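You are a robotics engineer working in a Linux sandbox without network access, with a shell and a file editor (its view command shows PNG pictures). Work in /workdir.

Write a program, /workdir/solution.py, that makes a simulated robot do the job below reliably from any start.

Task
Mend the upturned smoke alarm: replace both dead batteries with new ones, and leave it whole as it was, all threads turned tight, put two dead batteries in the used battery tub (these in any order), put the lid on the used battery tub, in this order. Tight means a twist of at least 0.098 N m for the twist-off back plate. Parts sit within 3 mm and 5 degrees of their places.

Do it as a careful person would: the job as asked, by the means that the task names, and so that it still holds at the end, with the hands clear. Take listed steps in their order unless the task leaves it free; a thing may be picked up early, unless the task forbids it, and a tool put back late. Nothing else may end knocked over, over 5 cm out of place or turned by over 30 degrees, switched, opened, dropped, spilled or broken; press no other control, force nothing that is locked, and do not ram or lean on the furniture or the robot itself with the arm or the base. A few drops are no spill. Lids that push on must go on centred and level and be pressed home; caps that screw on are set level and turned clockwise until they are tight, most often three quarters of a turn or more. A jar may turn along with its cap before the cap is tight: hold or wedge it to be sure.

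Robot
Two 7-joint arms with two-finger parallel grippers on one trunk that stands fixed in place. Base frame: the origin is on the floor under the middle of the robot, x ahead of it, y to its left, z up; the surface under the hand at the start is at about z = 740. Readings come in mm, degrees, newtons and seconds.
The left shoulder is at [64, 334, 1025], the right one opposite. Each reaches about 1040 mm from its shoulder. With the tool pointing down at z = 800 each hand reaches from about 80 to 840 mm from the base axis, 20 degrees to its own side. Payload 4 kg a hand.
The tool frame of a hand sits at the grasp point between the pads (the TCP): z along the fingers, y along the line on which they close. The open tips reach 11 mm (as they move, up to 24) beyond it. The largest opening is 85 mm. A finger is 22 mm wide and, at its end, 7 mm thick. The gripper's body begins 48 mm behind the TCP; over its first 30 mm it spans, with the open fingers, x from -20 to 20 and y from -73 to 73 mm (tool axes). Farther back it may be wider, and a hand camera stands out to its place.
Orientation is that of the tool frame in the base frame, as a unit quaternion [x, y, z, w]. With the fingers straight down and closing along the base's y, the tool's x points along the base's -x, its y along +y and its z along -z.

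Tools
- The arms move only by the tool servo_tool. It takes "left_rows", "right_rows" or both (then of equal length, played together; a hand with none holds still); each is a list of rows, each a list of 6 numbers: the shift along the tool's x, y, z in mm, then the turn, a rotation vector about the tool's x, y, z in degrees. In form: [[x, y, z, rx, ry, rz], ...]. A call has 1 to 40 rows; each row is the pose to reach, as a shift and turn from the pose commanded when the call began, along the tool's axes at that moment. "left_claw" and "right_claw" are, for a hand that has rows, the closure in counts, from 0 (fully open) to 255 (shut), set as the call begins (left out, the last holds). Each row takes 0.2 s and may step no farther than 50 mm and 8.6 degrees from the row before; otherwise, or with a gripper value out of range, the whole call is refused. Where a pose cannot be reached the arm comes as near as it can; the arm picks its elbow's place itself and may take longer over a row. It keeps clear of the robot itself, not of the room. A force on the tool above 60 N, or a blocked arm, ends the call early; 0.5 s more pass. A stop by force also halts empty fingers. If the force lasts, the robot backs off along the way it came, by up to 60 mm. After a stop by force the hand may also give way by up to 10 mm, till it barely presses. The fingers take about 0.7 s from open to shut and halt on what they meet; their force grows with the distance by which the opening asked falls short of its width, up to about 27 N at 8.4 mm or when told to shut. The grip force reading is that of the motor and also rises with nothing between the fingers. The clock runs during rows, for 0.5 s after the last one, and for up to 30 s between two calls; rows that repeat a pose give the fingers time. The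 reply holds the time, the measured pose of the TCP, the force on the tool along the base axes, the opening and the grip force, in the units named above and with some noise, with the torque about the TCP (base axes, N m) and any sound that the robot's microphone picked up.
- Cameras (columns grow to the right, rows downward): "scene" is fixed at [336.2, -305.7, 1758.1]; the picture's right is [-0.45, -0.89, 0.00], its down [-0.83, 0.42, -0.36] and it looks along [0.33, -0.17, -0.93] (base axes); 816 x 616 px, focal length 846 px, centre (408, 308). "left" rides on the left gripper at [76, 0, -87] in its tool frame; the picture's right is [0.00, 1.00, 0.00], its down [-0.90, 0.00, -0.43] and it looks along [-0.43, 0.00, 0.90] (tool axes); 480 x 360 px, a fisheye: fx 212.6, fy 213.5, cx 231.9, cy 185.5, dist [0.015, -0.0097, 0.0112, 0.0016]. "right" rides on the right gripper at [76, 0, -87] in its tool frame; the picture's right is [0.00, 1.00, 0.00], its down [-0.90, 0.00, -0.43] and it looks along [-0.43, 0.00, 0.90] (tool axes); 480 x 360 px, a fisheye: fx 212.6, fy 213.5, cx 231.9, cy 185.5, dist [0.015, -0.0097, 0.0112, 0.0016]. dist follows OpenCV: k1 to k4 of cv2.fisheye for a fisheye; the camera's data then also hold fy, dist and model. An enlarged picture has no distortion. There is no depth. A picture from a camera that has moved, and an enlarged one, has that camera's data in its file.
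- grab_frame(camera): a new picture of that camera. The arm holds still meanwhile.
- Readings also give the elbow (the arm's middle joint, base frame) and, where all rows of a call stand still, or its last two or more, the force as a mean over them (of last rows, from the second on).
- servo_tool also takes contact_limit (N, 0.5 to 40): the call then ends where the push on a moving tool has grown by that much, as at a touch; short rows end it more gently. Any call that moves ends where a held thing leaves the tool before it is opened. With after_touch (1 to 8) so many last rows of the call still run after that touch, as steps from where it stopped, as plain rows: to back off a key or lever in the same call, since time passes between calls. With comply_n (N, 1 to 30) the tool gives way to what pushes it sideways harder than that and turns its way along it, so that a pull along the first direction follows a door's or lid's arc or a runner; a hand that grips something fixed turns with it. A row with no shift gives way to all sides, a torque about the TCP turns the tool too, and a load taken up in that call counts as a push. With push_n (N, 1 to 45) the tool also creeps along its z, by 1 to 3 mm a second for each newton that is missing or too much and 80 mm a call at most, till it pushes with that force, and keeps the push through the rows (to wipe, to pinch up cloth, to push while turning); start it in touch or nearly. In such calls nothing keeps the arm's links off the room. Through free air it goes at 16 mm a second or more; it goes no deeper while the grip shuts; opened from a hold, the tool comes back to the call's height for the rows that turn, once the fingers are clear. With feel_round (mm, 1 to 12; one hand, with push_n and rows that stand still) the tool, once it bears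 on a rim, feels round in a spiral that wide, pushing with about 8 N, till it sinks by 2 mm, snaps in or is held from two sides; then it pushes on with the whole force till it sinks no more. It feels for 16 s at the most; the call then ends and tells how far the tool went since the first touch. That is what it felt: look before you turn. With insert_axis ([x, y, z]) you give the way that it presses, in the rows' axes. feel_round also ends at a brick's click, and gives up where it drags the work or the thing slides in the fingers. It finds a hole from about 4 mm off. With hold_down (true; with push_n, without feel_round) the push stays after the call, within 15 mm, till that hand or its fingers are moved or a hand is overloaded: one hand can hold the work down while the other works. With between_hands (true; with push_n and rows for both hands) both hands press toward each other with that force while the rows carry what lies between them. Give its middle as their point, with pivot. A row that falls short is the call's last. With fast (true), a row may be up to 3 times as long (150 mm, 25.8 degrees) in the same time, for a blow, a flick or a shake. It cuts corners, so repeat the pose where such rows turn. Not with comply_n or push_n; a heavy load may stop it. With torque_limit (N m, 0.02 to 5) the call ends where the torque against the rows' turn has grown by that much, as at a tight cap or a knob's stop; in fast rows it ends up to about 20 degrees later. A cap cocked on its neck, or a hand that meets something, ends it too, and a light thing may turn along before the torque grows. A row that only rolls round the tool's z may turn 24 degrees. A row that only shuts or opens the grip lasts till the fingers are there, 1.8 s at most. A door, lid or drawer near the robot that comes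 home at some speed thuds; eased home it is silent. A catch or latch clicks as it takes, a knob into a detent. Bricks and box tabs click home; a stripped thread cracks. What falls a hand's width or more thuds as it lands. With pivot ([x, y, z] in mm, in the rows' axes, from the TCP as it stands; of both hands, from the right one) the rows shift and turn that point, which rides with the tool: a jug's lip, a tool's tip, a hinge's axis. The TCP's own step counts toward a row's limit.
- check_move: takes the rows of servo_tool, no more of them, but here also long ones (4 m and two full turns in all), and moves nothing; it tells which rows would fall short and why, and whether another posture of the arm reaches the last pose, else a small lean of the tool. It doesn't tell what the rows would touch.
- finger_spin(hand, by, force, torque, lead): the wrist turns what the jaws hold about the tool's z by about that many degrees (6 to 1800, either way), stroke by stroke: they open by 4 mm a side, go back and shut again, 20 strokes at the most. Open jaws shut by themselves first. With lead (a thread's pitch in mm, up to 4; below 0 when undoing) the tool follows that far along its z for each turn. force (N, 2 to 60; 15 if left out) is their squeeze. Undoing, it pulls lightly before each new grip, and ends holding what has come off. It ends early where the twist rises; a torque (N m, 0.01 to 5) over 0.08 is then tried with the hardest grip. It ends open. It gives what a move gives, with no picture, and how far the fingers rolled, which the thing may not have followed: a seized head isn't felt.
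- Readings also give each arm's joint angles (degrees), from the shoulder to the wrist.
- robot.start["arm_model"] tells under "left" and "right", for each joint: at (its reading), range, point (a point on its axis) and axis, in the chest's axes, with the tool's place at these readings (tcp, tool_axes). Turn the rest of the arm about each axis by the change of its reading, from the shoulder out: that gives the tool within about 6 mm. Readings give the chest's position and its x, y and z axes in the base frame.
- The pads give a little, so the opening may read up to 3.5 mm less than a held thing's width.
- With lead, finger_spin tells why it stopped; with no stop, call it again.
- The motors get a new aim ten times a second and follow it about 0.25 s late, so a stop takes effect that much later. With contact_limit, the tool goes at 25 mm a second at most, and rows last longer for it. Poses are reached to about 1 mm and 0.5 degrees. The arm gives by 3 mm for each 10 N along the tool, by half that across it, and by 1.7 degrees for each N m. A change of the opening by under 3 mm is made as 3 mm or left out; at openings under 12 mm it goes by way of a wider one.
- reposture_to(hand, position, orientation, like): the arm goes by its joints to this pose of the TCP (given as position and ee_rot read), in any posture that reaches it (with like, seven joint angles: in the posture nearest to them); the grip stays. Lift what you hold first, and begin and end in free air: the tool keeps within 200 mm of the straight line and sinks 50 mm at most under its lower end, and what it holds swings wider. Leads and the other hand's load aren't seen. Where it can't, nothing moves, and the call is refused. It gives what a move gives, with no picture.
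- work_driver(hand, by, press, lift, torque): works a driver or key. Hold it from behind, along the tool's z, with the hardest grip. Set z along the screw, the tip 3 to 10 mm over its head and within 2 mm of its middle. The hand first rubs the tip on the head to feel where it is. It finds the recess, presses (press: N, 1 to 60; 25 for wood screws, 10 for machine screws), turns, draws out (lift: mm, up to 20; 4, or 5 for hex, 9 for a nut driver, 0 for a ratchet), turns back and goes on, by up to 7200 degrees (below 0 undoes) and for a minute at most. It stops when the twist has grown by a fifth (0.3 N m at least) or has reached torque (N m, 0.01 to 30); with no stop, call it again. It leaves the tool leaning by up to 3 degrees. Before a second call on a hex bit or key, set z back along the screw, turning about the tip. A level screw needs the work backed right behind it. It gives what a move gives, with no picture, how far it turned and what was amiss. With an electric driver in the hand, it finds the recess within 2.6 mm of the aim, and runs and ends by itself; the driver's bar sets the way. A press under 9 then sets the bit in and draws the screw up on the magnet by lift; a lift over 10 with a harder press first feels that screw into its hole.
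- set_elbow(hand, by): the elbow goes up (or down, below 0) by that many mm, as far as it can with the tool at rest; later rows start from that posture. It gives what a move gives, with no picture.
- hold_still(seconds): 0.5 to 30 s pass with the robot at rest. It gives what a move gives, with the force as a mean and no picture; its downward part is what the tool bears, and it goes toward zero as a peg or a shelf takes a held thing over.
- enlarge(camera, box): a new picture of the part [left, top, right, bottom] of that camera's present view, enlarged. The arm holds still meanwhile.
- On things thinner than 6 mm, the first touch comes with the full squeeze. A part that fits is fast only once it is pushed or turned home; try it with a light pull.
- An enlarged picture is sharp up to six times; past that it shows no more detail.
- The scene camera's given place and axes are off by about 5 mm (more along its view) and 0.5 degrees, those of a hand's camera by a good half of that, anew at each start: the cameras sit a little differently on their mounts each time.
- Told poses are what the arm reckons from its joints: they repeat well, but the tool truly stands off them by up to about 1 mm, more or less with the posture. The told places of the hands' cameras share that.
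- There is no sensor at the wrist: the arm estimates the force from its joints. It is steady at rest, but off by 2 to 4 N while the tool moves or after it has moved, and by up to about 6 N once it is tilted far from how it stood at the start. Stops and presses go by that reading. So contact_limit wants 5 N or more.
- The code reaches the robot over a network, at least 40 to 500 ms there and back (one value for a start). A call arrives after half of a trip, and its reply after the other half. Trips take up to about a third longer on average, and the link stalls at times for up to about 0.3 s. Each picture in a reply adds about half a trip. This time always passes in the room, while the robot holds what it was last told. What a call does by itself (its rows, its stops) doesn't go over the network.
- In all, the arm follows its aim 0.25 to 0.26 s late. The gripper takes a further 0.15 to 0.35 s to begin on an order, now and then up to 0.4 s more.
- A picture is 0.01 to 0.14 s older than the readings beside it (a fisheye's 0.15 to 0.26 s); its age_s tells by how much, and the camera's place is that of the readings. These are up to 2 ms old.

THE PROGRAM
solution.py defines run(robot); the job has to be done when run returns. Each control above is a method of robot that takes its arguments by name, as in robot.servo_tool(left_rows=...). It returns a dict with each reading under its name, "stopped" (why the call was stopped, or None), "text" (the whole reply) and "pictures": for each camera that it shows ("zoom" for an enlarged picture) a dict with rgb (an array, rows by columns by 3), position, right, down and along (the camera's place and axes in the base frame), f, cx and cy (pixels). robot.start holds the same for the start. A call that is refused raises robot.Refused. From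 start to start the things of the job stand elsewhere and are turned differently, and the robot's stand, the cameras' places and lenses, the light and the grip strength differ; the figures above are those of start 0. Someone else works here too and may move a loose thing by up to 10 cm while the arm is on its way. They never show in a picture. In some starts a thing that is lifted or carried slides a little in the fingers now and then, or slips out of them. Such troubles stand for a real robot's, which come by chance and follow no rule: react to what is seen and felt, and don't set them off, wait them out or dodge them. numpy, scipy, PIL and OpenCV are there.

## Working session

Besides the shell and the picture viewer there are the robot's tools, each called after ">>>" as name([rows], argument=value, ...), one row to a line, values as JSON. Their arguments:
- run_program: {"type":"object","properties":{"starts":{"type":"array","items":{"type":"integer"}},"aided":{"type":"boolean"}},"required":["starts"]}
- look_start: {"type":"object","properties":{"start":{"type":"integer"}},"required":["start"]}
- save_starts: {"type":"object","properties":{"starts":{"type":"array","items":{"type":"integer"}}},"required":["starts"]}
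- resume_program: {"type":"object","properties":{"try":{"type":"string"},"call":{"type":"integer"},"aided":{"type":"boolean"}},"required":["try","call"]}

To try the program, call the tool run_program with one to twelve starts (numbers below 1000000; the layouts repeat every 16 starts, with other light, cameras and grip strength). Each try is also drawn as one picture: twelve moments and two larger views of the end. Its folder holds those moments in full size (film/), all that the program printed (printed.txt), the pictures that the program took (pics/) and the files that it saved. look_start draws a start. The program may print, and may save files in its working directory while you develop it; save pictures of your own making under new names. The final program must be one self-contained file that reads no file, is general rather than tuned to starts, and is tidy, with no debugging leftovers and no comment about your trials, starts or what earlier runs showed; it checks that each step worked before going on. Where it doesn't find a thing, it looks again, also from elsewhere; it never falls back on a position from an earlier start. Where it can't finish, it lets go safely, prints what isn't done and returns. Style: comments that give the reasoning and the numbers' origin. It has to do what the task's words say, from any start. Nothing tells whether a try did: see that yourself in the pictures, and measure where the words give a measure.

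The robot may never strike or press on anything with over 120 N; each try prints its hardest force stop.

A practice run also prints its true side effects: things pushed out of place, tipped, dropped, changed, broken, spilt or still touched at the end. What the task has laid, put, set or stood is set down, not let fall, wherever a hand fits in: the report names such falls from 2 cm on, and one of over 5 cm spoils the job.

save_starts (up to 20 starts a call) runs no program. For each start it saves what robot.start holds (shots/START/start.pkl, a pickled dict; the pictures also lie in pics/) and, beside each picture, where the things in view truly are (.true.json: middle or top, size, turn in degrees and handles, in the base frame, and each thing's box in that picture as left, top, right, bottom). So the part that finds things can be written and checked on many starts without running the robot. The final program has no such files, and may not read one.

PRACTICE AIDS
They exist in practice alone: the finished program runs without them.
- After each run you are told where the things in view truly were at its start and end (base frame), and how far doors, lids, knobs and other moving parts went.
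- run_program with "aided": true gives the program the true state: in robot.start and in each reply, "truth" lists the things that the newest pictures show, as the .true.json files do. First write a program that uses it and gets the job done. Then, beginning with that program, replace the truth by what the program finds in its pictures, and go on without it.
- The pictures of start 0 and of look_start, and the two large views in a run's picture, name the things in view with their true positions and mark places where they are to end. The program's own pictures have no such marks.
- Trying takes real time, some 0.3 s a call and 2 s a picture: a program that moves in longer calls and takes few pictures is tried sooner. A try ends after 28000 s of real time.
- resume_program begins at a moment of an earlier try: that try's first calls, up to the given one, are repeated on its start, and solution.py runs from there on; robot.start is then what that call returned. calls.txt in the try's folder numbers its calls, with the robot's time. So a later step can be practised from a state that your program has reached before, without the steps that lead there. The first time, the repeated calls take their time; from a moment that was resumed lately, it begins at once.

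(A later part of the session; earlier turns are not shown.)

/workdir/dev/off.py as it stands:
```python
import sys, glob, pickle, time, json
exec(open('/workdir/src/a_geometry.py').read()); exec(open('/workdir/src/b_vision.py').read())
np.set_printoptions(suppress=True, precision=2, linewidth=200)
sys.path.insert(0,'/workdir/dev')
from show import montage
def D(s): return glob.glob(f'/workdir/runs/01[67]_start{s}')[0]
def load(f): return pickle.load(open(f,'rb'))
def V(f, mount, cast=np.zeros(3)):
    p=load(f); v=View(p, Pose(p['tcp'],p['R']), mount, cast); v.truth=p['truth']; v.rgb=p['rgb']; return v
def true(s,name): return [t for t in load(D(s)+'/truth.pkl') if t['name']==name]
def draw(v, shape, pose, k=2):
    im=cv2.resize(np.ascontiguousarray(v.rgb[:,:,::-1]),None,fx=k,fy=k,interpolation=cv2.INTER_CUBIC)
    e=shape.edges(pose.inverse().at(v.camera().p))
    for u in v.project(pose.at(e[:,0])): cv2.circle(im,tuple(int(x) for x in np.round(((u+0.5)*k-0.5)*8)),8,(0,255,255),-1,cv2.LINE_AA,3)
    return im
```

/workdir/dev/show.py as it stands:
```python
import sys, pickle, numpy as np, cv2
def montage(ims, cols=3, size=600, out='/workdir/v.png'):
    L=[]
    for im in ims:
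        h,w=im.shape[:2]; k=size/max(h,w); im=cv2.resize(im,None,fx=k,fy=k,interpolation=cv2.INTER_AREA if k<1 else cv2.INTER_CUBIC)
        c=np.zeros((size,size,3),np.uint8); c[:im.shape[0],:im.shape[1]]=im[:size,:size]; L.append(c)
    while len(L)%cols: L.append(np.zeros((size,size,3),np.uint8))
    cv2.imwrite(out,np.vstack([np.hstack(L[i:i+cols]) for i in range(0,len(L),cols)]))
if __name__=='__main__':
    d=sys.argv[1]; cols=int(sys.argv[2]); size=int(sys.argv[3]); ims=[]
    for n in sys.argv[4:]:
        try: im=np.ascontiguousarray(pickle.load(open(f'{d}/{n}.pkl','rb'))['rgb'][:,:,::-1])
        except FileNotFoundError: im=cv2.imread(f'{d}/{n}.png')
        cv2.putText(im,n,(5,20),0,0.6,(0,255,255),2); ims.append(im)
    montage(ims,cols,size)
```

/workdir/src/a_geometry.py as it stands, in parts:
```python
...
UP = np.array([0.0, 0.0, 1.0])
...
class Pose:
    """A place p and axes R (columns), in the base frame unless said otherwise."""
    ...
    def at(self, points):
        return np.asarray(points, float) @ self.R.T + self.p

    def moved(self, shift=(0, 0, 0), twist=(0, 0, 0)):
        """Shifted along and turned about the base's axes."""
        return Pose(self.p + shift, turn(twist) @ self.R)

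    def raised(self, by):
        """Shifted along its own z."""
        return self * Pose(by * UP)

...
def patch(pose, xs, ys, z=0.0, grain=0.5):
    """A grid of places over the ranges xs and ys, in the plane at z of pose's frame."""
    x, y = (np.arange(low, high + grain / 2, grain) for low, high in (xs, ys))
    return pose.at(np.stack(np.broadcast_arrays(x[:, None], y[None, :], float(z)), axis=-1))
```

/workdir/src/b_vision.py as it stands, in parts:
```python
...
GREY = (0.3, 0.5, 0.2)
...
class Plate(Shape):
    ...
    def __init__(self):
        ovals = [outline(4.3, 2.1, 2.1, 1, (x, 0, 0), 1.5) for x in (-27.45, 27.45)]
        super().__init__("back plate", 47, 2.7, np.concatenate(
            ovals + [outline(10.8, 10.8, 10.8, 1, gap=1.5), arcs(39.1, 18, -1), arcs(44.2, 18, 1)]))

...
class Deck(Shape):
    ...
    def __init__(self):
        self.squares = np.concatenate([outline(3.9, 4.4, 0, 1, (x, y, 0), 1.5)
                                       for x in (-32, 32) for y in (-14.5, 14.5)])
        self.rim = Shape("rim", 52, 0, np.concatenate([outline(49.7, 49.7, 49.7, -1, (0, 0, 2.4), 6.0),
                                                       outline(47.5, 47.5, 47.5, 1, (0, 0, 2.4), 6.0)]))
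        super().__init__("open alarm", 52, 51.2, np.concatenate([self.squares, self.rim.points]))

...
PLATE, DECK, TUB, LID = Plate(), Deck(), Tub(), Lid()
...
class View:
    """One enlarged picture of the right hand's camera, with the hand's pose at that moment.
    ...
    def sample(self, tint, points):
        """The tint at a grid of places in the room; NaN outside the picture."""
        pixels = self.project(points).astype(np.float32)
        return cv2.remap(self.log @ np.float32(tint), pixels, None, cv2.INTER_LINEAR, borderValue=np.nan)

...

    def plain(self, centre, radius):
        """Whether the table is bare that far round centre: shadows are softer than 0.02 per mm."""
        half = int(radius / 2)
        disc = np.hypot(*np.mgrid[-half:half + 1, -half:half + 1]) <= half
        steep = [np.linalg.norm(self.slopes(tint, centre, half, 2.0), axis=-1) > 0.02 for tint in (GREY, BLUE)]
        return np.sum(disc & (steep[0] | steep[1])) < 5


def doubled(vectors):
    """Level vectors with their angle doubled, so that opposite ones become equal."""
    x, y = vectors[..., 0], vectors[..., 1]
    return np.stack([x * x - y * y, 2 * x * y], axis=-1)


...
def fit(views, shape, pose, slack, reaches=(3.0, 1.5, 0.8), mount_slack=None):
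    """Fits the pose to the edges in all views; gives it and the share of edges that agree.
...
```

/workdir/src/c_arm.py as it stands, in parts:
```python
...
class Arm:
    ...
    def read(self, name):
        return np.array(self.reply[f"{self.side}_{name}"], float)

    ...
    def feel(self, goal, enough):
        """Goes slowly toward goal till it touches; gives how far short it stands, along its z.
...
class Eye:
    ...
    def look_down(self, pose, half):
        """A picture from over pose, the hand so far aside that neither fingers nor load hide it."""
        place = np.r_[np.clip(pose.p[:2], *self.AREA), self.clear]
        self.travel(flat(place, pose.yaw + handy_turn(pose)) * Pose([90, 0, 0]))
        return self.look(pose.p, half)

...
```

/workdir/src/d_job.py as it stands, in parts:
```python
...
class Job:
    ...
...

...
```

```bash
                pose = fit([view], shape, pose, [3, 3, 0, 0, 0, 3])[0]
                self.last[shape] = max(pose, pose.spun(180), key=lambda pose: shape.front(view, pose))
                return view, self.last[shape]
        raise Trouble(f"the {shape.name} is nowhere to be seen")

    def locate(self, shape, opening, wanted=lambda pose: True, goal=None):
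        """Finds a thing, hovers over it as for a grip, and measures its height and tilt too.

        The picture from above gives the line of sight, the one from the hover how far along it
        the thing lies. goal is where it is to go, which bears on the turn of the hand.
        """
        above, pose = self.sight(shape, wanted)
        self.travel(flat(pose.p, pose.yaw + handy_turn(pose, goal or pose)).at_height(self.clear), opening)
        near = self.look(pose.p, shape.radius + 25)
        line = pose.p - above.camera().p
        heights = self.table + shape.rest + np.arange(0, 60, 2.5)
        score, found = max((search(near, shape, pose.p + line * (z - pose.p[2]) / line[2], 2)[0] for z in heights),
                           key=lambda hit: hit[0])
        pose, agreement = fit([above, near], shape, flat(found.p, pose.yaw), [3, 3, 3, *shape.tilt, 3])
        if agreement < 0.55:
            raise Trouble(f"two pictures of the {shape.name} don't agree")
        self.last[shape] = pose
        return pose

    def calibrate(self, plate):
        """Finds the camera's error on its mount, from pictures of the plate all round and higher up.

        Turning the hand swings the error round the true place; so it gives that place too.
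        """
        views, hits = [], []
        for yaw, height in ((15, 0), (105, 0), (195, 0), (285, 0), (150, 75)):
            self.travel(flat(plate.p, yaw).at_height(self.clear + height), 85)
            views.append(self.look(plate.p, 65))
            hits.append(search(views[-1], PLATE, plate.p, 20)[0][1].p)
        centre = np.mean(hits[:4], axis=0)
        self.mount[:3] += np.mean([(centre - hit) @ view.hand.R for view, hit in zip(views[:4], hits)], axis=0)
        # The task puts a hand camera's error at about 3 mm and 0.3 degrees.
        plate, agreement = fit(views, PLATE, flat(centre, plate.yaw), [3, 3, 0, 0, 0, 3],
                               (3.0, 3.0, 1.5, 0.8), [3, 3, 3, 0.4, 0.4, 0.4])
        if agreement < 0.7:
            self.mount[:] = 0
            raise Trouble("the pictures of the plate don't agree")
        self.last[PLATE] = plate
        return plate

    def free_spot(self, near, avoid):
        """A bare place on the table for a thing and the fingers, close to near and 60 mm from avoid."""
        spots = [near.moved(turn(angle * UP) @ [radius, 0, 0]).at_height(self.table)
                 for radius in range(140, 340, 25) for angle in sorted(range(0, 360, 15), key=lambda a: abs(a - 180))]
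        for spot in spots:
            inside = np.all(spot.p[:2] > self.AREA[0] + 50) and np.all(spot.p[:2] < self.AREA[1] - 50)
            view = min(self.overview, key=lambda station: np.linalg.norm(station[1] - spot.p))[0]
            if inside and all(apart(spot, other) > 60 for other in avoid) and view.plain(spot.p, 72):
                if self.look_down(spot.moved([0, 0, 0]), 100).plain(spot.p, 62):
                    return spot
                avoid = avoid + [spot]
        raise Trouble("there is no bare place on the table")


E
cat > src/d_job.py <<'E'
# ---------------------------------------------------------------------------- the job

# width: between the jaws. depth: how far the tips go below the thing's origin, leaving about
# 1.5 mm to what it lies on. wide: the opening to come down with.
Grip = namedtuple("Grip", "width depth wide")
GRIPS = {PLATE: Grip(54.0, 1.3, 63.0), LID: Grip(58.0, 9.0, 72.0),
         NEW_CELL: Grip(14.0, 5.0, 26.0), DEAD_CELL: Grip(14.0, 5.0, 26.0)}

PLATE_SEAT = 2.5  # the plate's top face over the deck's squares
ENTRY = 30.0  # the plate goes on and off this far to the left of locked: the slots' length
BAY_SIDES = (-14.5, 14.5)  # the cells' axes in the deck's frame; they lie 8.2 mm below the squares
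TUB_FLOOR = -32.0  # from the rim
LID_HOME = 2.5  # the closed lid's top over the rim


class Job:
    def __init__(self, robot):
        self.right, self.left = Arm(robot, "right"), Arm(robot, "left")
        self.eye = Eye(robot, self.right)
        self.load, self.held = None, None  # the shape last gripped, and its pose in the hand
        self.locked = None  # the plate's pose on the whole alarm
        self.deck = None
        self.left_out = False
        self.spot, self.bad_spots = None, []
        self.binned = 0
        self.filled = []  # the bays in which a new cell has snapped in
        self.tight = self.lid_snapped = False

    def steps(self):
        """Each step is a name, an attempt that starts from whatever state it finds, and a check."""
        return [
            ("find and measure the alarm", self.measure_up, lambda: self.locked is not None),
            ("take the back plate off", self.take_plate_off, self.plate_is_off),
            ("put the first dead battery in the tub", self.bin_dead_cell, lambda: self.count_binned() >= 1),
            ("put the second dead battery in the tub", self.bin_dead_cell, lambda: self.count_binned() >= 2),
            ("fit the first new battery", lambda: self.fill_bay(0), lambda: self.bay_is_filled(0)),
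            ("fit the second new battery", lambda: self.fill_bay(1), lambda: self.bay_is_filled(1)),
            ("set the back plate on", self.seat_plate, self.plate_is_seated),
            ("twist the back plate tight", self.lock_plate, self.plate_is_locked),
            ("put the lid on the tub", self.close_tub, self.tub_is_closed)]

    def insist(self, name, attempt, check):
        """Tries a step till its check passes. Gives whether it did."""
        for count in range(7):
            for action in (attempt, check):
                try:
                    if action is attempt:
                        if self.holding and count % 3 == 2:  # twice no luck with this grip: take a new one
                            self.lay_aside()
                        attempt()
                    elif not self.holding and check():
                        return True
                except (Trouble, self.right.robot.Refused) as trouble:
                    print(f"While trying to {name}: {trouble}")
                    self.withdraw()
        return False

    def withdraw(self):
        """Brings both hands clear, noting where a thing that is no longer held was lost."""
        if self.held is not None and not self.holding:
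            self.eye.last[self.load], self.held = self.right.pose * self.held, None
        for action in (self.eye.rise, self.let_alarm_go):
            try:
                action()
            except (Trouble, self.right.robot.Refused) as trouble:
                print(f"While drawing back: {trouble}")

    def finish(self):
        """Sets down whatever is still held, and leaves the hands well clear."""
        try:
            if self.holding:
                self.lay_aside()
            self.eye.travel(self.right.aim.at_height(self.eye.clear + 80))
        except (Trouble, self.right.robot.Refused) as trouble:
            print(f"While letting go: {trouble}")

    # ------------------------------------------------------------------------ handling

    @property
    def holding(self):
        return self.right.width > 0

    def grip(self, shape, pose, goal=None, wide=None, lean=(0, 0, 0)):
        """Comes down over a thing and shuts the jaws on it."""
        grip = GRIPS[shape]
        wide = wide or grip.wide
        if pose.tilt < 3:  # within the measurement's error of level
            pose = flat(pose.p, pose.yaw)
        spin, below = handy_turn(pose, goal or pose), tip(grip.width) - grip.depth
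        hand = within_reach(pose.spun(spin).moved(twist=lean).raised(below), below)
        self.eye.travel(hand.raised(18), wide)
        if self.right.feel(hand, 2.0) > 3.5:
            raise Trouble(f"the fingers don't get down beside the {shape.name}")
        try:
            self.right.shut(grip.width)
        except Trouble:
            self.right.release(wide)
            raise
        # The jaws centre the thing and square it; only its place in their plane and its pitch stay.
        held = self.right.pose.inverse() * pose
        self.load, self.held = shape, flat(held.p * [1, 0, 1], spin).moved(twist=held.lean * [0, 1, 0])

    def see_load(self):
        """Measures how the load sits in the fingers, as it may have slid. Gives the view."""
        hand = self.right.pose
        view = self.eye.look((hand * self.held).p, 70)
        fits = [fit([view], self.load, hand * self.held.moved([x, 0, z]), [3, 0.2, 2, 0.2, 3, 0.2])
                for x, z in ((0, 0), (0, -4), (-5, 0), (5, 0))]
        pose, agreement = max(fits, key=lambda result: result[1])
        if agreement < 0.45:
            raise Trouble(f"the {self.load.name} doesn't sit as it should in the fingers")
        self.held = hand.inverse() * pose
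        return view

    def hand_for(self, target):
        """The hand's pose that brings the load to target."""
        return within_reach(target * self.held.inverse(), -self.held.p[2])

    def either_way(self, target):
        """Of a target that may as well be half turned, the version that suits the wrist."""
        return target.spun(handy_turn(target * self.held.inverse()))

    def lower(self, target, enough):
        """Lowers the load till it bears; gives how far over target it stands."""
        self.right.feel(self.hand_for(target).raised(-8), 8 + enough)
        return self.over(target)

    def over(self, target):
        return (self.right.pose * self.held).p[2] - target.p[2]

    def press(self):
        """Presses the load down till it snaps home, with 25 N at most. Gives whether it did."""
        for _ in range(18):  # the arm gives about 1.5 mm for 2 N
            if "snap" in self.right.heard or self.right.read("ft_force")[2] > 25:
                break
            self.right.move(self.right.aim.raised(-1.5), 2.0)
        return "snap" in self.right.heard

    def put_down(self, opening=None):
        """Lets the load go where it stands, and rises."""
        self.eye.last[self.load], self.held = self.right.pose * self.held, None
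        self.right.release(opening or GRIPS[self.load].wide)
        self.right.go(self.right.aim.raised(20), step=10.0)
        self.eye.rise()

    def lay_aside(self):
        """Lays the load on a bare place of the table."""
        spot, self.spot = self.spot or self.eye.free_spot(self.locked, self.bad_spots), None
        target = self.either_way(spot.raised(self.load.rest))
        self.eye.travel(self.hand_for(target).raised(25))
        if self.lower(target, 6) > 10:
            self.bad_spots.append(spot)
            raise Trouble("something lies at the place chosen")
        self.put_down()

    # ------------------------------------------------------------------------ the left hand

    def park_left(self):
        """Out of the right arm's way and its camera's view, already turned toward the work."""
        self.left.go(flat([376, 100, 1040], 130), 0)

    def hold_alarm(self):
        """The alarm lies loose in its cradle and weighs less than a cell's clip holds.

        So the shut left fingers press on its rim, leaning 60 degrees to pass under the right hand.
        """
        toward = unit((LEFT_SHOULDER - self.deck.p) * [1, 1, 0])
        rim = flat(self.deck.p + 50 * toward + 3.8 * UP, np.degrees(np.arctan2(toward[1], toward[0])))
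        touch = (rim * Pose([0, 0, 0], turn([0, 60, 0]))).raised(tip(0))
        self.left_out = True
        self.left.go(touch.raised(50))
        self.left.go(touch.raised(10))
        if not 2 < self.left.feel(touch.raised(-10), 14) < 14:
            raise Trouble("the left fingers don't meet the alarm's rim")
        self.left.play([self.left.aim] * 5, push_n=20, hold_down=True)

    def let_alarm_go(self):
        if self.left_out:
            self.left.go(self.left.aim.raised(50), step=20.0)
            self.left_out = False
            self.park_left()

    # ------------------------------------------------------------------------ opening the alarm

    def measure_up(self):
        """Finds the alarm, feels the height of its plate, and calibrates the camera on it."""
        self.park_left()
        if not self.eye.overview:
            self.eye.survey(0)
        plate = self.eye.sight(PLATE)[1]
        height = DECK.rest + PLATE_SEAT
        # 18 mm from the middle the shut fingers miss both the middle hole and the ribs.
        hand = (plate.spun(handy_turn(plate)) * Pose([18, 0, 0])).at_height(self.eye.table + height + tip(0))
        self.eye.travel(hand.raised(18), 0)
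        if not 5 < self.right.feel(hand.raised(-15), 17) < 30:
            raise Trouble("the plate isn't felt where it is seen")
        top = self.right.pose.p[2] - tip(0)
        self.eye.table = top - height
        self.locked = self.eye.calibrate(plate.at_height(top))

    def on_seat(self, plate):
        """Whether the plate lies right down on the alarm, at whatever turn."""
        return apart(plate, self.locked) < 4 and abs(plate.p[2] - self.locked.p[2]) < 2 and plate.tilt < 3

    def twist(self, way, free, most, torque):
        """Turns the held plate on its seat, way 1 to the left, till the twist has grown by torque.

        free and most are the turns from locked up to which it goes in long and then in short
        steps. Gives the turn from locked at which it met that twist, or None.
        """
        before, axis = self.right.read("ft_torque")[2], self.locked.yaw + self.held.yaw
        while True:
            angle = wrap(self.right.aim.yaw - axis)
            if way * (angle - most) >= 0:
                return None
            self.right.move(self.right.aim.spun(way * np.clip(way * (free - angle), 1, 7)), 5.0)
            if way * (before - self.right.read("ft_torque")[2]) > torque and (way < 0 or angle > 10):
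                return wrap(self.right.pose.yaw - axis)

    def take_plate_off(self):
        if not self.holding:
            self.spot = self.eye.free_spot(self.locked, self.bad_spots)
            plate = self.eye.locate(PLATE, GRIPS[PLATE].wide, goal=self.locked)
            self.grip(PLATE, plate, self.locked)
            if self.on_seat(plate):
                self.undo_plate()
        self.lay_aside()

    def undo_plate(self):
        """Turns the plate to the slots' end and lifts it a little, watching that the alarm stays."""
        try:
            self.twist(1, ENTRY - 2, ENTRY + 7, 0.35)
            self.right.move(self.right.pose.spun(-1.0), 5.0)  # so that the studs don't bind
            self.right.move(self.right.aim.raised(7), 2.0)
            deck = self.locked.raised(-PLATE_SEAT)
            view = self.eye.look(deck.p, 75)
            stays, follows = (fit([view], DECK.rim, deck.raised(z), [1.5, 1.5, 1, 0, 0, 0])[1] for z in (0, 6))
            if follows > stays:
                self.right.move(self.right.aim.raised(-7), 2.0)
                raise Trouble("the alarm comes up with its plate")
        except Trouble:
            if self.holding:
                self.put_down()
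            raise

    def plate_is_off(self):
        """The deck's squares show, and the plate lies clear of the alarm."""
        if apart(self.eye.sight(PLATE)[1], self.locked) < 110:
            return False
        self.eye.last[DECK] = self.locked.raised(-PLATE_SEAT)
        self.see_deck()
        return True

    # ------------------------------------------------------------------------ the cells

    def see_deck(self):
        view, self.deck = self.eye.sight(DECK)
        return view

    def follow_deck(self, view):
        """The alarm has play in its cradle: corrects its pose from a close, partly hidden view."""
        deck, agreement = fit([view], DECK, self.deck, [2, 2, 0, 0, 0, 2])
        if agreement < 0.3:
            raise Trouble("the alarm isn't where it was")
        self.deck = deck

    def bay(self, index):
        """The pose of a cell in that bay, its plus end to the red mark."""
        return self.deck * Pose([0.5, BAY_SIDES[index], -8.2])

    def bay_lean(self, index):
        """The hand leans 3 degrees toward the middle, so that its outer finger clears the rim."""
        return 3.0 * np.sign(BAY_SIDES[index]) * self.deck.R[:, 0]

    def bay_of(self, cell):
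        """The bay that a cell lies in, or None."""
        for index in (0, 1):
            if apart(cell, self.bay(index)) < 5 and abs(wrap(cell.yaw - self.deck.yaw, 180)) < 8:
                return index
        return None

    def take_cell(self, shape, cell, goal=None):
        """Picks a cell up; if it lies in a bay, pulls it out while the left hand holds the alarm."""
        index = self.bay_of(cell)
        if index is None:
            self.grip(shape, cell, goal)
            return
        spin = 180 * round(wrap(cell.yaw - self.deck.yaw) / 180)
        # 17.5 mm open, the 7 mm fingers fit into the 15 mm between the cells.
        self.eye.travel(self.deck.spun(spin + handy_turn(cell, goal or cell)).at_height(self.eye.clear), 17.5)
        self.hold_alarm()
        self.follow_deck(self.eye.look(self.deck.p, 65))
        self.grip(shape, self.bay(index).spun(spin), goal, 17.5, self.bay_lean(index))
        self.right.move(self.right.aim.moved(12 * UP), 1.5)
        if self.over(self.bay(index)) < 9:
            self.put_down(17.5)
            raise Trouble("the cell doesn't come out of its clip")
        self.eye.rise()
        self.let_alarm_go()

    def bin_dead_cell(self):
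        if not self.holding:
            tub = self.eye.sight(TUB)[1]
            view = self.see_deck()
            full = [index for index in (0, 1) if view.shows(DEAD_CELL, self.bay(index))]
            if len(full) + self.binned >= 2:
                self.take_cell(DEAD_CELL, self.bay(full[0]))
            else:  # one was dropped on its way
                self.take_cell(DEAD_CELL, self.eye.locate(
                    DEAD_CELL, GRIPS[DEAD_CELL].wide, lambda cell: apart(cell, tub) > 30 and self.bay_of(cell) not in full))
        # The tub takes the fingers only along its middle. There the second cell comes to bear
        # on the first, and rolls off it when let go.
        tub = self.eye.sight(TUB)[1]
        target = self.either_way(tub.raised(TUB_FLOOR + DEAD_CELL.rest))
        self.eye.travel(self.hand_for(target).raised(45))
        if not -3 < self.lower(target, 16) < 18:
            raise Trouble("the cell doesn't come to the tub's floor")
        self.put_down(16.0)

    def count_binned(self):
        """Counts by the brown area on the tub's floor: a sleeve shows about 600 square mm of it."""
        view, tub = self.eye.sight(TUB)
        area = view.share(DEAD_CELL.hues, tub.raised(TUB_FLOOR + DEAD_CELL.rest), (42, 23)) * 84 * 46
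        self.binned = round(area / 600)
        return self.binned

    def fill_bay(self, index):
        if not self.holding:
            cell = self.eye.locate(NEW_CELL, GRIPS[NEW_CELL].wide,
                                   lambda cell: self.bay_of(cell) not in self.filled, self.bay(index))
            self.take_cell(NEW_CELL, cell, self.bay(index))
        self.eye.travel(self.hand_for(self.bay(index).moved(twist=self.bay_lean(index)).raised(20)))
        self.follow_deck(self.see_load())
        target = self.bay(index).moved(twist=self.bay_lean(index))
        self.right.go(self.hand_for(target.raised(16)))
        self.right.heard = ""
        if self.lower(target, 3) > 6 or not self.press():
            raise Trouble("the cell doesn't snap into its bay")
        self.put_down(17.0)
        self.filled.append(index)
        del self.eye.last[NEW_CELL]

    def bay_is_filled(self, index):
        """It has snapped in, and lies there with its plus end to the red mark."""
        if index not in self.filled:
            return False
        view, bay = self.see_deck(), self.bay(index)
        if view.shows(NEW_CELL, bay) and NEW_CELL.front(view, bay) > NEW_CELL.front(view, bay.spun(180)):
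            return True
        self.filled.remove(index)
        self.eye.last[NEW_CELL] = bay
        return False

    # ------------------------------------------------------------------------ closing up

    def seat(self):
        """The plate's locked pose on the alarm as that lies now, the same way round as before."""
        return self.deck.spun(180 * round(wrap(self.locked.yaw - self.deck.yaw) / 180)).raised(PLATE_SEAT)

    def seat_plate(self):
        if not self.holding:
            plate = self.eye.locate(PLATE, GRIPS[PLATE].wide, goal=self.seat().spun(ENTRY))
            self.grip(PLATE, plate, self.seat().spun(ENTRY))
        self.eye.travel(self.hand_for(self.seat().spun(ENTRY).raised(12)))
        # Plate and rim in one picture: the camera's remaining error drops out of their offset.
        self.deck = fit([self.see_load()], DECK.rim, self.deck, [1, 1, 0, 0, 0, 0])[0]
        target = self.seat().spun(ENTRY)
        self.right.go(self.hand_for(target.raised(7)))
        if self.lower(target, 2) > 2:  # it rests on the studs or the guides, which stand 4 mm high
            self.right.play([self.right.aim] * 3, push_n=10, feel_round=3)
            self.see_load()
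            if self.over(target) > 2:
                raise Trouble("the plate doesn't drop over the studs")
        self.put_down()

    def plate_is_seated(self):
        plate = self.eye.locate(PLATE, GRIPS[PLATE].wide)
        return self.on_seat(plate) and -5 < wrap(plate.yaw - self.locked.yaw) < ENTRY + 8

    def lock_plate(self):
        """Twists to 0.45 N m: the 0.098 asked, with room for twice the torque estimate's error."""
        self.tight = False
        if not self.plate_is_seated():
            self.seat_plate()
            return
        self.grip(PLATE, self.eye.last[PLATE], self.locked)
        try:
            self.tight = self.twist(-1, 2, -12, 0.45) is not None
        finally:
            if self.holding:
                self.put_down()

    def plate_is_locked(self):
        return (self.tight and self.plate_is_seated()
                and abs(wrap(self.eye.last[PLATE].yaw - self.locked.yaw)) < 4.5)

    def close_tub(self):
        if not self.holding:
            self.grip(LID, self.eye.locate(LID, GRIPS[LID].wide))
        target = self.either_way(self.eye.sight(TUB)[1].raised(LID_HOME))
        self.eye.travel(self.hand_for(target.raised(20)))
        self.see_load()
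        self.right.go(self.hand_for(target.raised(13)))
        self.right.heard = ""
        # On the rim instead of round it, the lid stands 8 mm high.
        if not -3 < self.lower(target, 3) < 4.5 or not self.press():
            raise Trouble("the lid doesn't snap on")
        self.lid_snapped = True
        self.put_down()

    def tub_is_closed(self):
        if not self.lid_snapped:
            return False
        lid = self.eye.locate(LID, GRIPS[LID].wide)
        return abs(lid.p[2] - self.eye.table - TUB.rest - LID_HOME) < 2.5 and lid.tilt < 3


def run(robot):
    job = Job(robot)
    steps = job.steps()
    while steps and job.insist(*steps[0]):
        steps.pop(0)
    job.finish()
    print("Not done: " + "; ".join(step[0] for step in steps) if steps else "The job is done.")
E
cat > src/0_head.py <<'E'
"""Mends the upturned smoke alarm and shuts its dead batteries into the used battery tub.

The right hand does the work and its camera does all the seeing; the left hand only holds the
alarm down while a cell is pulled. Each thing is found afresh just before it is handled, and
each step is checked and, if need be, tried again from whatever state the things are in.
"""
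E
cat > dev/wrap.py <<'E'


# ======================================================================== DEV ONLY
import pickle as _pk, time as _tm, traceback as _tb
np.set_printoptions(suppress=True, precision=1, linewidth=220)
_L = open('log.txt', 'w'); _S = dict(truth=[], n=0, views=[], t0=_tm.time())
def _log(*a): print(*a, file=_L, flush=True)
def _P(p): return '%s y%.1f l%s' % (p.p, p.yaw, p.lean[:2]) if isinstance(p, Pose) else ('%.2f' % p if isinstance(p, float) else ('' if isinstance(p, View) else (p.name if isinstance(p, Shape) else ('(' + ' '.join(_P(x) for x in p) + ')' if isinstance(p, tuple) else ('' if callable(p) else str(p))))))
_N = {'back plate': 'twist-off', 'open alarm': 'upturned', 'rim': 'upturned', 'tub': 'used battery tub', 'lid': 'green tub lid', 'new battery': 'fresh', 'dead battery': 'dead batt'}
def _T(shape, pose):
    c = [t for t in _S['truth'] or [] if _N[shape.name] in t['name'] and 'centre' in t]
    if not c: return ''
    t = min(c, key=lambda t: np.linalg.norm(pose.p - t['centre']))
    return ' TRUE d=%s dy=%.1f tilt %s' % (pose.p - t['centre'], wrap(pose.yaw - t['yaw']), t['tilt'])
class _R:
    def __init__(s, r): s.r = r; s.start = r.start; s.Refused = r.Refused
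    def __getattr__(s, n):
        def f(**k):
            r = getattr(s.r, n)(**k); _S['n'] += 1
            if n == 'enlarge': _S['truth'] = r.get('truth'); _S['pic'] = r['pictures']['zoom']
            else:
                h = 'left' if 'left_rows' in k else 'right'
                o = {a: b for a, b in k.items() if 'rows' not in a}
                _log('      #%d t%.0f %s' % (_S['n'], r['clock'], h[0]), np.array(r[h + '_position']), 'y%.1f' % Pose([0, 0, 0], Rotation.from_quat(r[h + '_ee_rot']).as_matrix() @ FLIP).yaw, 'F', np.array(r[h + '_ft_force']), 'Tz', r[h + '_ft_torque'][2], 'op', r[h + '_opening'], o or '', (r['stopped'] or '')[17:70], ' '.join(l for l in r['text'].splitlines() if 'heard' in l))
            return r
        return f
def _wrap(owner, name):
    g = getattr(owner, name)
    def f(self, *a, **k):
        _log('>', name, *[_P(x) for x in a])
        try: r = g(self, *a, **k)
        except Trouble as e: _log('< ', name, 'TROUBLE', e); raise
        if r is not None: _log('< ', name, _P(r))
        if name in ('see_load', 'grip'): _log('   held', _P(self.held), _T(self.load, self.right.pose * self.held))
        if name == 'measure_up': _log('   table', round(self.eye.table, 2), 'mount', np.round(self.eye.mount, 2).tolist())
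        return r
    setattr(owner, name, f)
for _n in 'measure_up take_plate_off undo_plate plate_is_off bin_dead_cell count_binned fill_bay bay_is_filled seat_plate plate_is_seated lock_plate plate_is_locked close_tub tub_is_closed grip see_load lower press put_down lay_aside hold_alarm twist take_cell withdraw'.split(): _wrap(Job, _n)
for _n in 'survey inspect locate free_spot'.split(): _wrap(Eye, _n)
_wrap(Arm, 'feel')
_fit = fit
def fit(views, shape, pose, *a, **k):
    r = _fit(views, shape, pose, *a, **k); _log('    fit', shape.name, len(views), _P(r[0]), 'q%.2f' % r[1], _T(shape, r[0])); return r
_look = Eye.look
def _lk(self, *a):
    v = _look(self, *a); p = _S['pic']; i = len(_S['views'])
    _S['views'].append(dict(p, rgb=cv2.imencode('.jpg', np.ascontiguousarray(p['rgb'][:, :, ::-1]), [1, 97, cv2.IMWRITE_JPEG_SAMPLING_FACTOR, cv2.IMWRITE_JPEG_SAMPLING_FACTOR_444])[1], tcp=v.hand.p, R=v.hand.R, mount=v.mount, cast=v.cast, truth=_S['truth']))
    _log('      #%d view %d' % (_S['n'], i)); return v
Eye.look = _lk
_share = View.share
def _sh(self, hues, pose, half):
    r = _share(self, hues, pose, half)
    if half == (42, 23): _log('    area', round(r * 84 * 46))
    return r
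View.share = _sh
_run = run
def run(robot):
    try: _run(_R(robot))
    except Exception: _log(_tb.format_exc()); print(_tb.format_exc()[-600:])
    finally:
        _pk.dump(_S['views'], open('views.pkl', 'wb')); _log('END calls', _S['n'], 'views', len(_S['views']), 'real', round(_tm.time() - _S['t0']))
E
cat > build.sh <<'E'
#!/bin/bash
cd /workdir; cat src/0_head.py src/a_geometry.py src/b_vision.py src/c_arm.py src/d_job.py > solution.py
[ "$1" = dev ] && cat dev/wrap.py >> solution.py
python3 -m py_compile solution.py && (python3 -m pyflakes solution.py 2>/dev/null; wc -l solution.py)
E
chmod +x build.sh; ./build.sh dev; grep -n "Refused" -r runs/*/solution.py | head -2
```

```text
1195 solution.py
```

>>> run_program(starts=[33], aided=true)

```text
start 33: the program ran to its end; ended at 306 s after 211 calls; force stops 0; side effects: none; picture: runs/018_start33/film.png
truly, at the start (base frame, mm): fresh battery middle [583.0, -548.0, 751.0], turned -97.0 degrees; fresh battery middle [631.0, -555.0, 751.0], turned 83.0 degrees; twist-off back plate middle [650.0, -420.0, 795.0], turned -90.0 degrees; dead battery middle [665.0, -421.0, 783.0], turned -90.0 degrees; used battery tub top [573.0, -245.0, 744.0], turned -117.0 degrees; used battery tub middle [573.0, -245.0, 758.0], turned -117.0 degrees; orange terminal plug middle [546.0, -41.0, 756.0], turned -90.0 degrees; white terminal plug middle [546.0, 11.0, 756.0], turned -90.0 degrees; yellow terminal plug middle [546.0, -93.0, 756.0], turned -90.0 degrees; blue terminal plug middle [546.0, 63.0, 756.0], turned -90.0 degrees; red fuse carrier middle [604.0, -41.0, 756.0], turned -90.0 degrees; grey relay middle [604.0, 11.0, 758.0], turned -90.0 degrees; red fuse carrier middle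 [604.0, -93.0, 756.0], turned -90.0 degrees; grey relay middle [604.0, 63.0, 758.0], turned -90.0 degrees; small clear tray middle [607.0, -551.0, 746.0], turned -97.0 degrees; upturned smoke alarm middle [650.0, -420.0, 771.0], turned -90.0 degrees
truly, at the end (base frame, mm): fresh battery middle [583.0, -548.0, 751.0], turned -97.0 degrees; fresh battery middle [631.0, -555.0, 751.0], turned 83.0 degrees; twist-off back plate middle [651.0, -420.0, 795.0], turned -90.0 degrees; dead battery middle [636.0, -421.0, 783.0], turned -90.0 degrees; dead battery middle [665.0, -421.0, 783.0], turned -90.0 degrees; used battery tub top [573.0, -245.0, 744.0], turned -117.0 degrees; used battery tub middle [573.0, -245.0, 758.0], turned -117.0 degrees; upturned smoke alarm middle [651.0, -420.0, 771.0], turned -90.0 degrees; green tub lid middle [709.0, -247.0, 745.0], turned -58.0 degrees; battery leaflet middle [900.0, -367.0, 873.0], turned -89.0 degrees; small clear tray middle [607.0, -551.0, 746.0], turned -97.0 degrees; wing nut middle [662.0, -93.0, 755.0], turned -90.0 degrees; red fuse carrier middle [604.0, -93.0, 756.0], turned -90.0 degrees; yellow terminal plug middle [546.0, -93.0, 756.0], turned -90.0 degrees; display unit middle [733.0, -67.0, 757.0], turned -90.0 degrees; blue terminal plug middle [546.0, 63.0, 756.0], turned -90.0 degrees
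While trying to take the back plate off: there is no bare place on the table
While trying to take the back plate off: there is no bare place on the table
While trying to take the back plate off: there is no bare place on the table
While trying to take the back plate off: there is no bare place on the table
While trying to take the back plate off: there is no bare place on the table
While trying to take the back plate off: there is no bare place on the table
While trying to take the back plate off: there is no bare place on the table
Not done: take the back plate off; put the first dead battery in the tub; put the second dead battery in the tub; fit the first new battery; fit the second new battery; set the back plate on; twist the back plate tight; put the lid on the tub
```

```bash
cd /workdir; head -60 runs/018_start33/log.txt | cut -c1-200; tail -1 runs/018_start33/log.txt
cat >> dev/off.py <<'E'
def VS(run):
    out=[]
    for p in load(glob.glob(f'/workdir/runs/{run}*/views.pkl')[0]):
        p['rgb']=cv2.imdecode(p['rgb'],1)[:,:,::-1]; v=View(p,Pose(p['tcp'],p['R']),p['mount'],p['cast']); v.truth=p['truth']; v.rgb=p['rgb']; out.append(v)
    return out
E
cat > dev/v.py <<'E'
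exec(open('/workdir/dev/off.py').read())
vs=VS(sys.argv[1]); ims=[]
for a in sys.argv[4:]:
    im=np.ascontiguousarray(vs[int(a)].rgb[:,:,::-1]); cv2.putText(im,a,(5,20),0,0.6,(0,255,255),2); ims.append(im)
montage(ims,int(sys.argv[2]),int(sys.argv[3]))
E
python3 dev/v.py 018_start33 5 320 0 1 2 3 4 5 6 12 13 14
```

```text
> measure_up
      #1 t4 l [ 375.9  100.  1039.7] y129.9 F [-0.6 -2.1  0.6] Tz 0.09 op 0.0 {'left_claw': 255}  
> survey 0
      #2 t8 r [ 600.  -544.3 1000.5] y90.0 F [-0.8 -0.6 -0.4] Tz -0.1 op 85.3   
      #3 view 0
      #4 view 1
      #5 t11 r [ 599.8 -373.9 1000.3] y89.8 F [-0.6 -1.5 -0.3] Tz -0.04 op 85.3   
      #6 view 2
      #7 view 3
      #8 t14 r [ 599.9 -204.4 1000.2] y89.8 F [0.3 0.6 0.2] Tz -0.06 op 85.3   
      #9 view 4
      #10 view 5
> inspect back plate [ 652.  -417.   788.7] y88.5 l[0. 0.] 
      #11 t20 r [ 654.3 -326.7  849.3] y88.5 F [-0.4  0.2 -1.9] Tz 0.04 op 85.3   
      #12 view 6
<  inspect ( [ 650.7 -419.6  795.7] y90.6 l[0. 0.])
    fit back plate 1 [ 650.1 -419.4  795.7] y89.9 l[0. 0.] q0.79  TRUE d=[0.1 0.6 0.7] dy=179.9 tilt 0
      #13 t23 r [ 650.1 -401.6  850.2] y90.0 F [-0.7  0.8  0. ] Tz -0.16 op 0.0 {'right_claw': 255}  
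      #14 t25 r [ 650.4 -401.8  836. ] y89.8 F [-0.1 -0.9  1.6] Tz -0.1 op 0.0   
> feel [ 650.2 -401.4  802.9] y89.9 l[0. 0.] 17
      #15 t27 r [ 650.3 -401.2  820. ] y89.8 F [0.4 0.1 1. ] Tz -0.09 op 0.0 {'contact_limit': 6} (right hand): the force on the tool changed by as muc 
      #16 t29 r [ 650.2 -401.1  822.2] y89.8 F [-0.1 -0.3 -0.6] Tz -0.18 op 0.0   
      #17 t30 r [ 650.6 -401.1  819.8] y89.8 F [-0.1 -0.9  0.7] Tz 0.07 op 0.0 {'contact_limit': 6} (right hand): the force on the tool changed by as muc 
<  feel 16.86
      #18 t32 r [ 650.4 -401.1  852.1] y90.0 F [ 0.8 -0.5  0. ] Tz -0.17 op 0.0   
      #19 t35 r [ 649.5 -419.9  852. ] y14.9 F [ 0.5  0.7 -0.6] Tz -0.06 op 84.7 {'right_claw': 1}  
      #20 view 7
      #21 t39 r [ 649.9 -419.4  852. ] y105.1 F [-0.4 -0.5 -1.7] Tz 0.01 op 84.7 {'right_claw': 1}  
      #22 view 8
      #23 t43 r [ 650.6 -419.4  851.9] y-165.2 F [0.  0.1 0.2] Tz -0.15 op 84.7 {'right_claw': 1}  
      #24 view 9
      #25 t47 r [ 649.8 -419.3  851.6] y-74.9 F [0.7 0.2 0. ] Tz -0.03 op 84.7 {'right_claw': 1}  
      #26 view 10
      #27 t52 r [ 650.7 -419.4  927.1] y149.9 F [ 0.   0.3 -0.7] Tz -0.05 op 84.7 {'right_claw': 1}  
      #28 view 11
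    fit back plate 5 [ 651.4 -419.8  795.6] y-90.2 l[0. 0.] q0.97  TRUE d=[0.4 0.2 0.6] dy=-0.2 tilt 0
   table 741.86 mount [-2.03, 0.18, -1.88, -0.14, -0.11, -0.04]
> take_plate_off
> free_spot [ 651.4 -419.8  795.6] y-90.2 l[0. 0.] []
      #29 t56 r [ 511.4 -330.6  852.2] y89.8 F [ 0.2  0.2 -1. ] Tz -0.01 op 84.7   
      #30 view 12
      #31 t58 r [ 468.1 -280.6  851.4] y89.8 F [-0.2 -1.2 -1.7] Tz -0.15 op 84.7   
      #32 view 13
      #33 t60 r [ 468.3 -379.1  851.8] y89.8 F [-0.2  0.1  0.8] Tz -0.15 op 84.7   
      #34 view 14
      #35 t62 r [ 411.9 -330.1  851.6] y89.8 F [ 0.7 -0.7 -0.2] Tz -0.07 op 84.7   
      #36 view 15
      #37 t65 r [ 443.6 -209.4  851.9] y89.8 F [ 1.  -1.7  0.4] Tz 0.0 op 84.7   
      #38 view 16
      #39 t68 r [ 443.  -450.1  851.8] y89.8 F [ 0.4  1.2 -1.4] Tz -0.09 op 84.7   
      #40 view 17
      #41 t70 r [ 482.3 -500.   851.8] y89.5 F [-0.4  0.   0.9] Tz -0.09 op 84.7   
      #42 view 18
      #43 t73 r [ 713.3 -561.5  851.3] y90.0 F [-0.6 -0.4  0.5] Tz 0.02 op 84.7   
      #44 view 19
      #45 t76 r [ 396.4 -260.7  851.3] y89.8 F [ 0.  -0.3 -1.7] Tz 0.01 op 84.7   
      #46 view 20
      #47 t79 r [ 395.3 -397.5  851.9] y89.5 F [-0.2 -0.2 -1.2] Tz 0.01 op 84.7   
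      #48 view 21
      #49 t82 r [ 447.  -124.4  851.5] y89.7 F [-0.9 -1.6  0.6] Tz -0.07 op 84.7   
END calls 211 views 103 real 181
```

View /workdir/v.png

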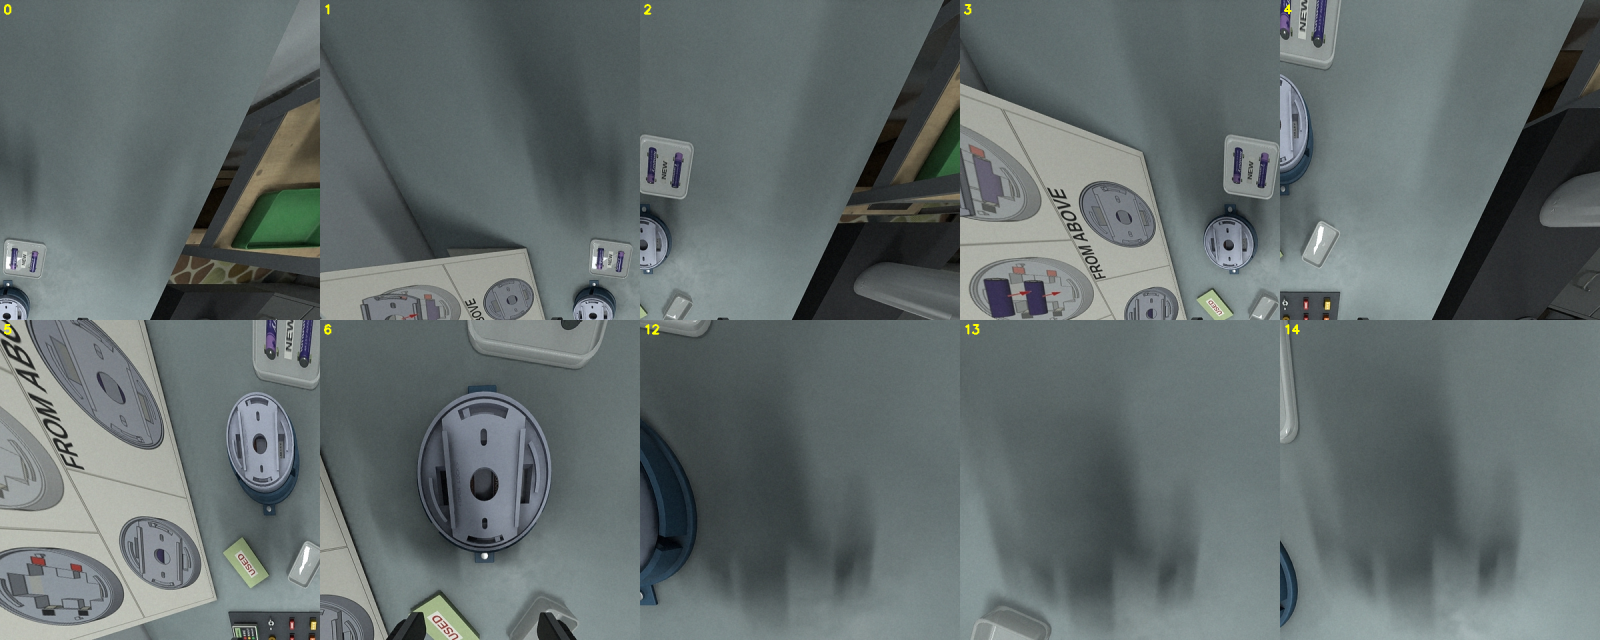

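```bash
cd /workdir; cat > /tmp/t7.py <<'E'
exec(open('dev/off.py').read())
M=load('/tmp/M.pkl')
def dog(v,c,r):
    t=v.sample(GREY,patch(Pose(c),(-r-10,r+10),(-r-10,r+10),grain=1.0))
    d=np.nan_to_num(np.abs(cv2.GaussianBlur(t,(0,0),0.8)-cv2.GaussianBlur(t,(0,0),2.0)))[10:-10,10:-10]
    d=d[np.hypot(*np.mgrid[-r:r+1,-r:r+1])<=r]; return np.sort(d)[[-1,-10,-50,-200]]*100
vs=VS('018_start33')
for i in (13,14,15,17,18,20,21): print('bare',dog(vs[i],vs[i].hand.at([-90,0,-112]),55))
for s in range(32,48,2):
    m=M[s][0]; t=true(s,'used battery tub')[0]; c=np.r_[t['centre'][:2],740.]
    k=('0' if c[1]<-420 else '1')+('0' if c[0]>600 else '1'); sv=V(D(s)+f'/sv{k}.pkl',m)
    print('tub',dog(V(D(s)+'/tub00.pkl',m),c,60),dog(sv,c,60),'bare',dog(V(D(s)+'/sv01.pkl',m),np.array([420,-520,740.]),50))
for s in range(32,48,3):
    m,c,R=M[s]; vs=[V(D(s)+f'/cal{k}.pkl',m) for k in range(4)]
    p,q=fit(vs,PLATE,Pose(c,R),[3,3,3,0,0,3]); r,q2=fit(vs,DECK.rim,p.raised(-2.4),[3,3,3,0,0,0]); print(p.p,round(q,2),r.raised(2.4).p-p.p,round(q2,2))
E
python3 /tmp/t7.py
```

```text
bare [3.66 2.86 1.98 1.5 ]
bare [4.07 3.59 2.56 1.68]
bare [3.95 2.81 2.06 1.54]
bare [3.99 3.25 2.51 1.86]
bare [4.62 3.66 2.8  1.9 ]
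bare [3.02 2.28 1.79 1.44]
bare [3.75 3.22 2.51 1.73]
tub [22.93 21.25 19.08 16.16] [8.6  7.17 6.01 4.96] bare [2.55 2.1  1.8  1.4 ]
tub [20.38 19.7  18.8  16.84] [14.48 11.64  7.63  5.75] bare [1.35 1.19 1.   0.8 ]
tub [22.73 20.73 18.75 16.51] [13.6  11.52  8.3   5.98] bare [0.93 0.83 0.7  0.55]
tub [20.69 19.55 17.54 14.02] [9.41 8.01 6.62 5.03] bare [0.7  0.65 0.55 0.45]
tub [20.15 18.31 16.22 13.36] [6.12 5.66 4.82 3.7 ] bare [1.06 0.91 0.71 0.57]
tub [18.53 17.39 15.01 13.31] [8.41 7.54 6.88 5.57] bare [0.71 0.59 0.52 0.43]
tub [22.57 19.01 17.17 14.85] [12.11  9.89  8.8   6.78] bare [1.02 0.79 0.66 0.54]
tub [23.22 21.35 18.44 14.97] [13.83 11.84  8.9   6.43] bare [0.67 0.56 0.47 0.37]
[ 700.4  -418.21  795.02] 0.8 [ 0.3   0.1  -1.08] 0.42
[ 650.73 -420.26  795.05] 0.79 [ 0.44  0.   -1.48] 0.42
[ 700.66 -419.48  795.04] 0.98 [-0.03  0.01 -1.2 ] 0.51
[ 651.01 -419.62  795.  ] 0.97 [ 0.2   0.08 -1.28] 0.47
[ 650.37 -418.43  794.98] 0.8 [-0.16 -0.3  -1.36] 0.4
[ 651.01 -420.35  794.92] 0.79 [-0.05  0.21 -1.67] 0.5
```

```bash
cd /workdir; python3 - <<'E'
s=open('src/b_vision.py').read()
a=s.index('    def plain('); b=s.index('def doubled')
s=s[:a]+'''    def plain(self, centre, radius, limit):
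        """Whether the table is bare that far round centre: no fine detail stronger than limit."""
        span = (-radius, radius)
        grey = self.sample(GREY, patch(Pose(centre), span, span, grain=1.0))
        detail = np.nan_to_num(cv2.GaussianBlur(grey, (0, 0), 0.8) - cv2.GaussianBlur(grey, (0, 0), 2.0))
        disc = np.hypot(*np.mgrid[-radius:radius + 1, -radius:radius + 1]) <= radius
        return np.sum(disc & (np.abs(detail) > limit)) < 20


'''+s[b:]
s=s.replace('"back plate", 47, 2.7,','"back plate", 47, 3.8,').replace('52, 51.2,','52, 51.6,')
open('src/b_vision.py','w').write(s)
s=open('src/c_arm.py').read()
s=s.replace("view.plain(spot.p, 72):","view.plain(spot.p, 72, 0.03):").replace("self.look_down(spot.moved([0, 0, 0]), 100).plain(spot.p, 62):","self.look_down(spot, 100).plain(spot.p, 60, 0.07):  # from close by, shadows reach 0.04")
open('src/c_arm.py','w').write(s)
s=open('src/d_job.py').read()
s=s.replace("Grip(54.0, 1.3, 63.0)","Grip(54.0, 2.4, 63.0)").replace("PLATE_SEAT = 2.5","PLATE_SEAT = 3.7").replace("8.2 mm below","8.6 mm below").replace("-8.2])","-8.6])")
s=s.replace("3.8 * UP","2.9 * UP").replace("self.right.feel(hand.raised(-15), 17)","self.right.feel(hand.raised(-15), 18)").replace("if self.lower(target, 6) > 10:","if self.lower(target, 4) > 7:")
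open('src/d_job.py','w').write(s)
E
./build.sh dev
```

```text
1196 solution.py
```

>>> run_program(starts=[33], aided=true)

```text
start 33: the program ran to its end; ended at 373 s after 236 calls; force stops 0; side effects: none; picture: runs/019_start33/film.png
truly, at the start (base frame, mm): fresh battery middle [583.0, -548.0, 751.0], turned -97.0 degrees; fresh battery middle [631.0, -555.0, 751.0], turned 83.0 degrees; twist-off back plate middle [650.0, -420.0, 795.0], turned -90.0 degrees; dead battery middle [665.0, -421.0, 783.0], turned -90.0 degrees; used battery tub top [573.0, -245.0, 744.0], turned -117.0 degrees; used battery tub middle [573.0, -245.0, 758.0], turned -117.0 degrees; orange terminal plug middle [546.0, -41.0, 756.0], turned -90.0 degrees; white terminal plug middle [546.0, 11.0, 756.0], turned -90.0 degrees; yellow terminal plug middle [546.0, -93.0, 756.0], turned -90.0 degrees; blue terminal plug middle [546.0, 63.0, 756.0], turned -90.0 degrees; red fuse carrier middle [604.0, -41.0, 756.0], turned -90.0 degrees; grey relay middle [604.0, 11.0, 758.0], turned -90.0 degrees; red fuse carrier middle [604.0, -93.0, 756.0], turned -90.0 degrees; grey relay middle [604.0, 63.0, 758.0], turned -90.0 degrees; small clear tray middle [607.0, -551.0, 746.0], turned -97.0 degrees; upturned smoke alarm middle [650.0, -420.0, 771.0], turned -90.0 degrees
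truly, at the end (base frame, mm): fresh battery middle [583.0, -548.0, 751.0], turned -97.0 degrees; fresh battery middle [631.0, -555.0, 751.0], turned 83.0 degrees; twist-off back plate middle [511.0, -420.0, 744.0], turned -90.0 degrees; dead battery middle [573.0, -245.0, 765.0], turned -118.0 degrees; used battery tub top [573.0, -245.0, 744.0], turned -117.0 degrees; used battery tub middle [573.0, -245.0, 758.0], turned -117.0 degrees; red fuse carrier middle [604.0, -93.0, 756.0], turned -90.0 degrees; wing nut middle [662.0, -93.0, 755.0], turned -90.0 degrees; yellow terminal plug middle [546.0, -93.0, 756.0], turned -90.0 degrees; red fuse carrier middle [604.0, -41.0, 756.0], turned -90.0 degrees; green tub lid middle [709.0, -247.0, 745.0], turned -58.0 degrees; brass thumb nut middle [662.0, -41.0, 753.0], turned -90.0 degrees; orange terminal plug middle [546.0, -41.0, 756.0], turned -90.0 degrees; display unit middle [733.0, -67.0, 757.0], turned -90.0 degrees; dark parts holder middle [645.0, -15.0, 748.0], turned -90.0 degrees; grey relay middle [604.0, 11.0, 758.0], turned -90.0 degrees
While trying to put the second dead battery in the tub: two pictures of the dead battery don't agree
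While trying to put the second dead battery in the tub: two pictures of the dead battery don't agree
While trying to put the second dead battery in the tub: two pictures of the dead battery don't agree
While trying to put the second dead battery in the tub: two pictures of the dead battery don't agree
While trying to put the second dead battery in the tub: two pictures of the dead battery don't agree
While trying to put the second dead battery in the tub: two pictures of the dead battery don't agree
Not done: put the second dead battery in the tub; fit the first new battery; fit the second new battery; set the back plate on; twist the back plate tight; put the lid on the tub
```

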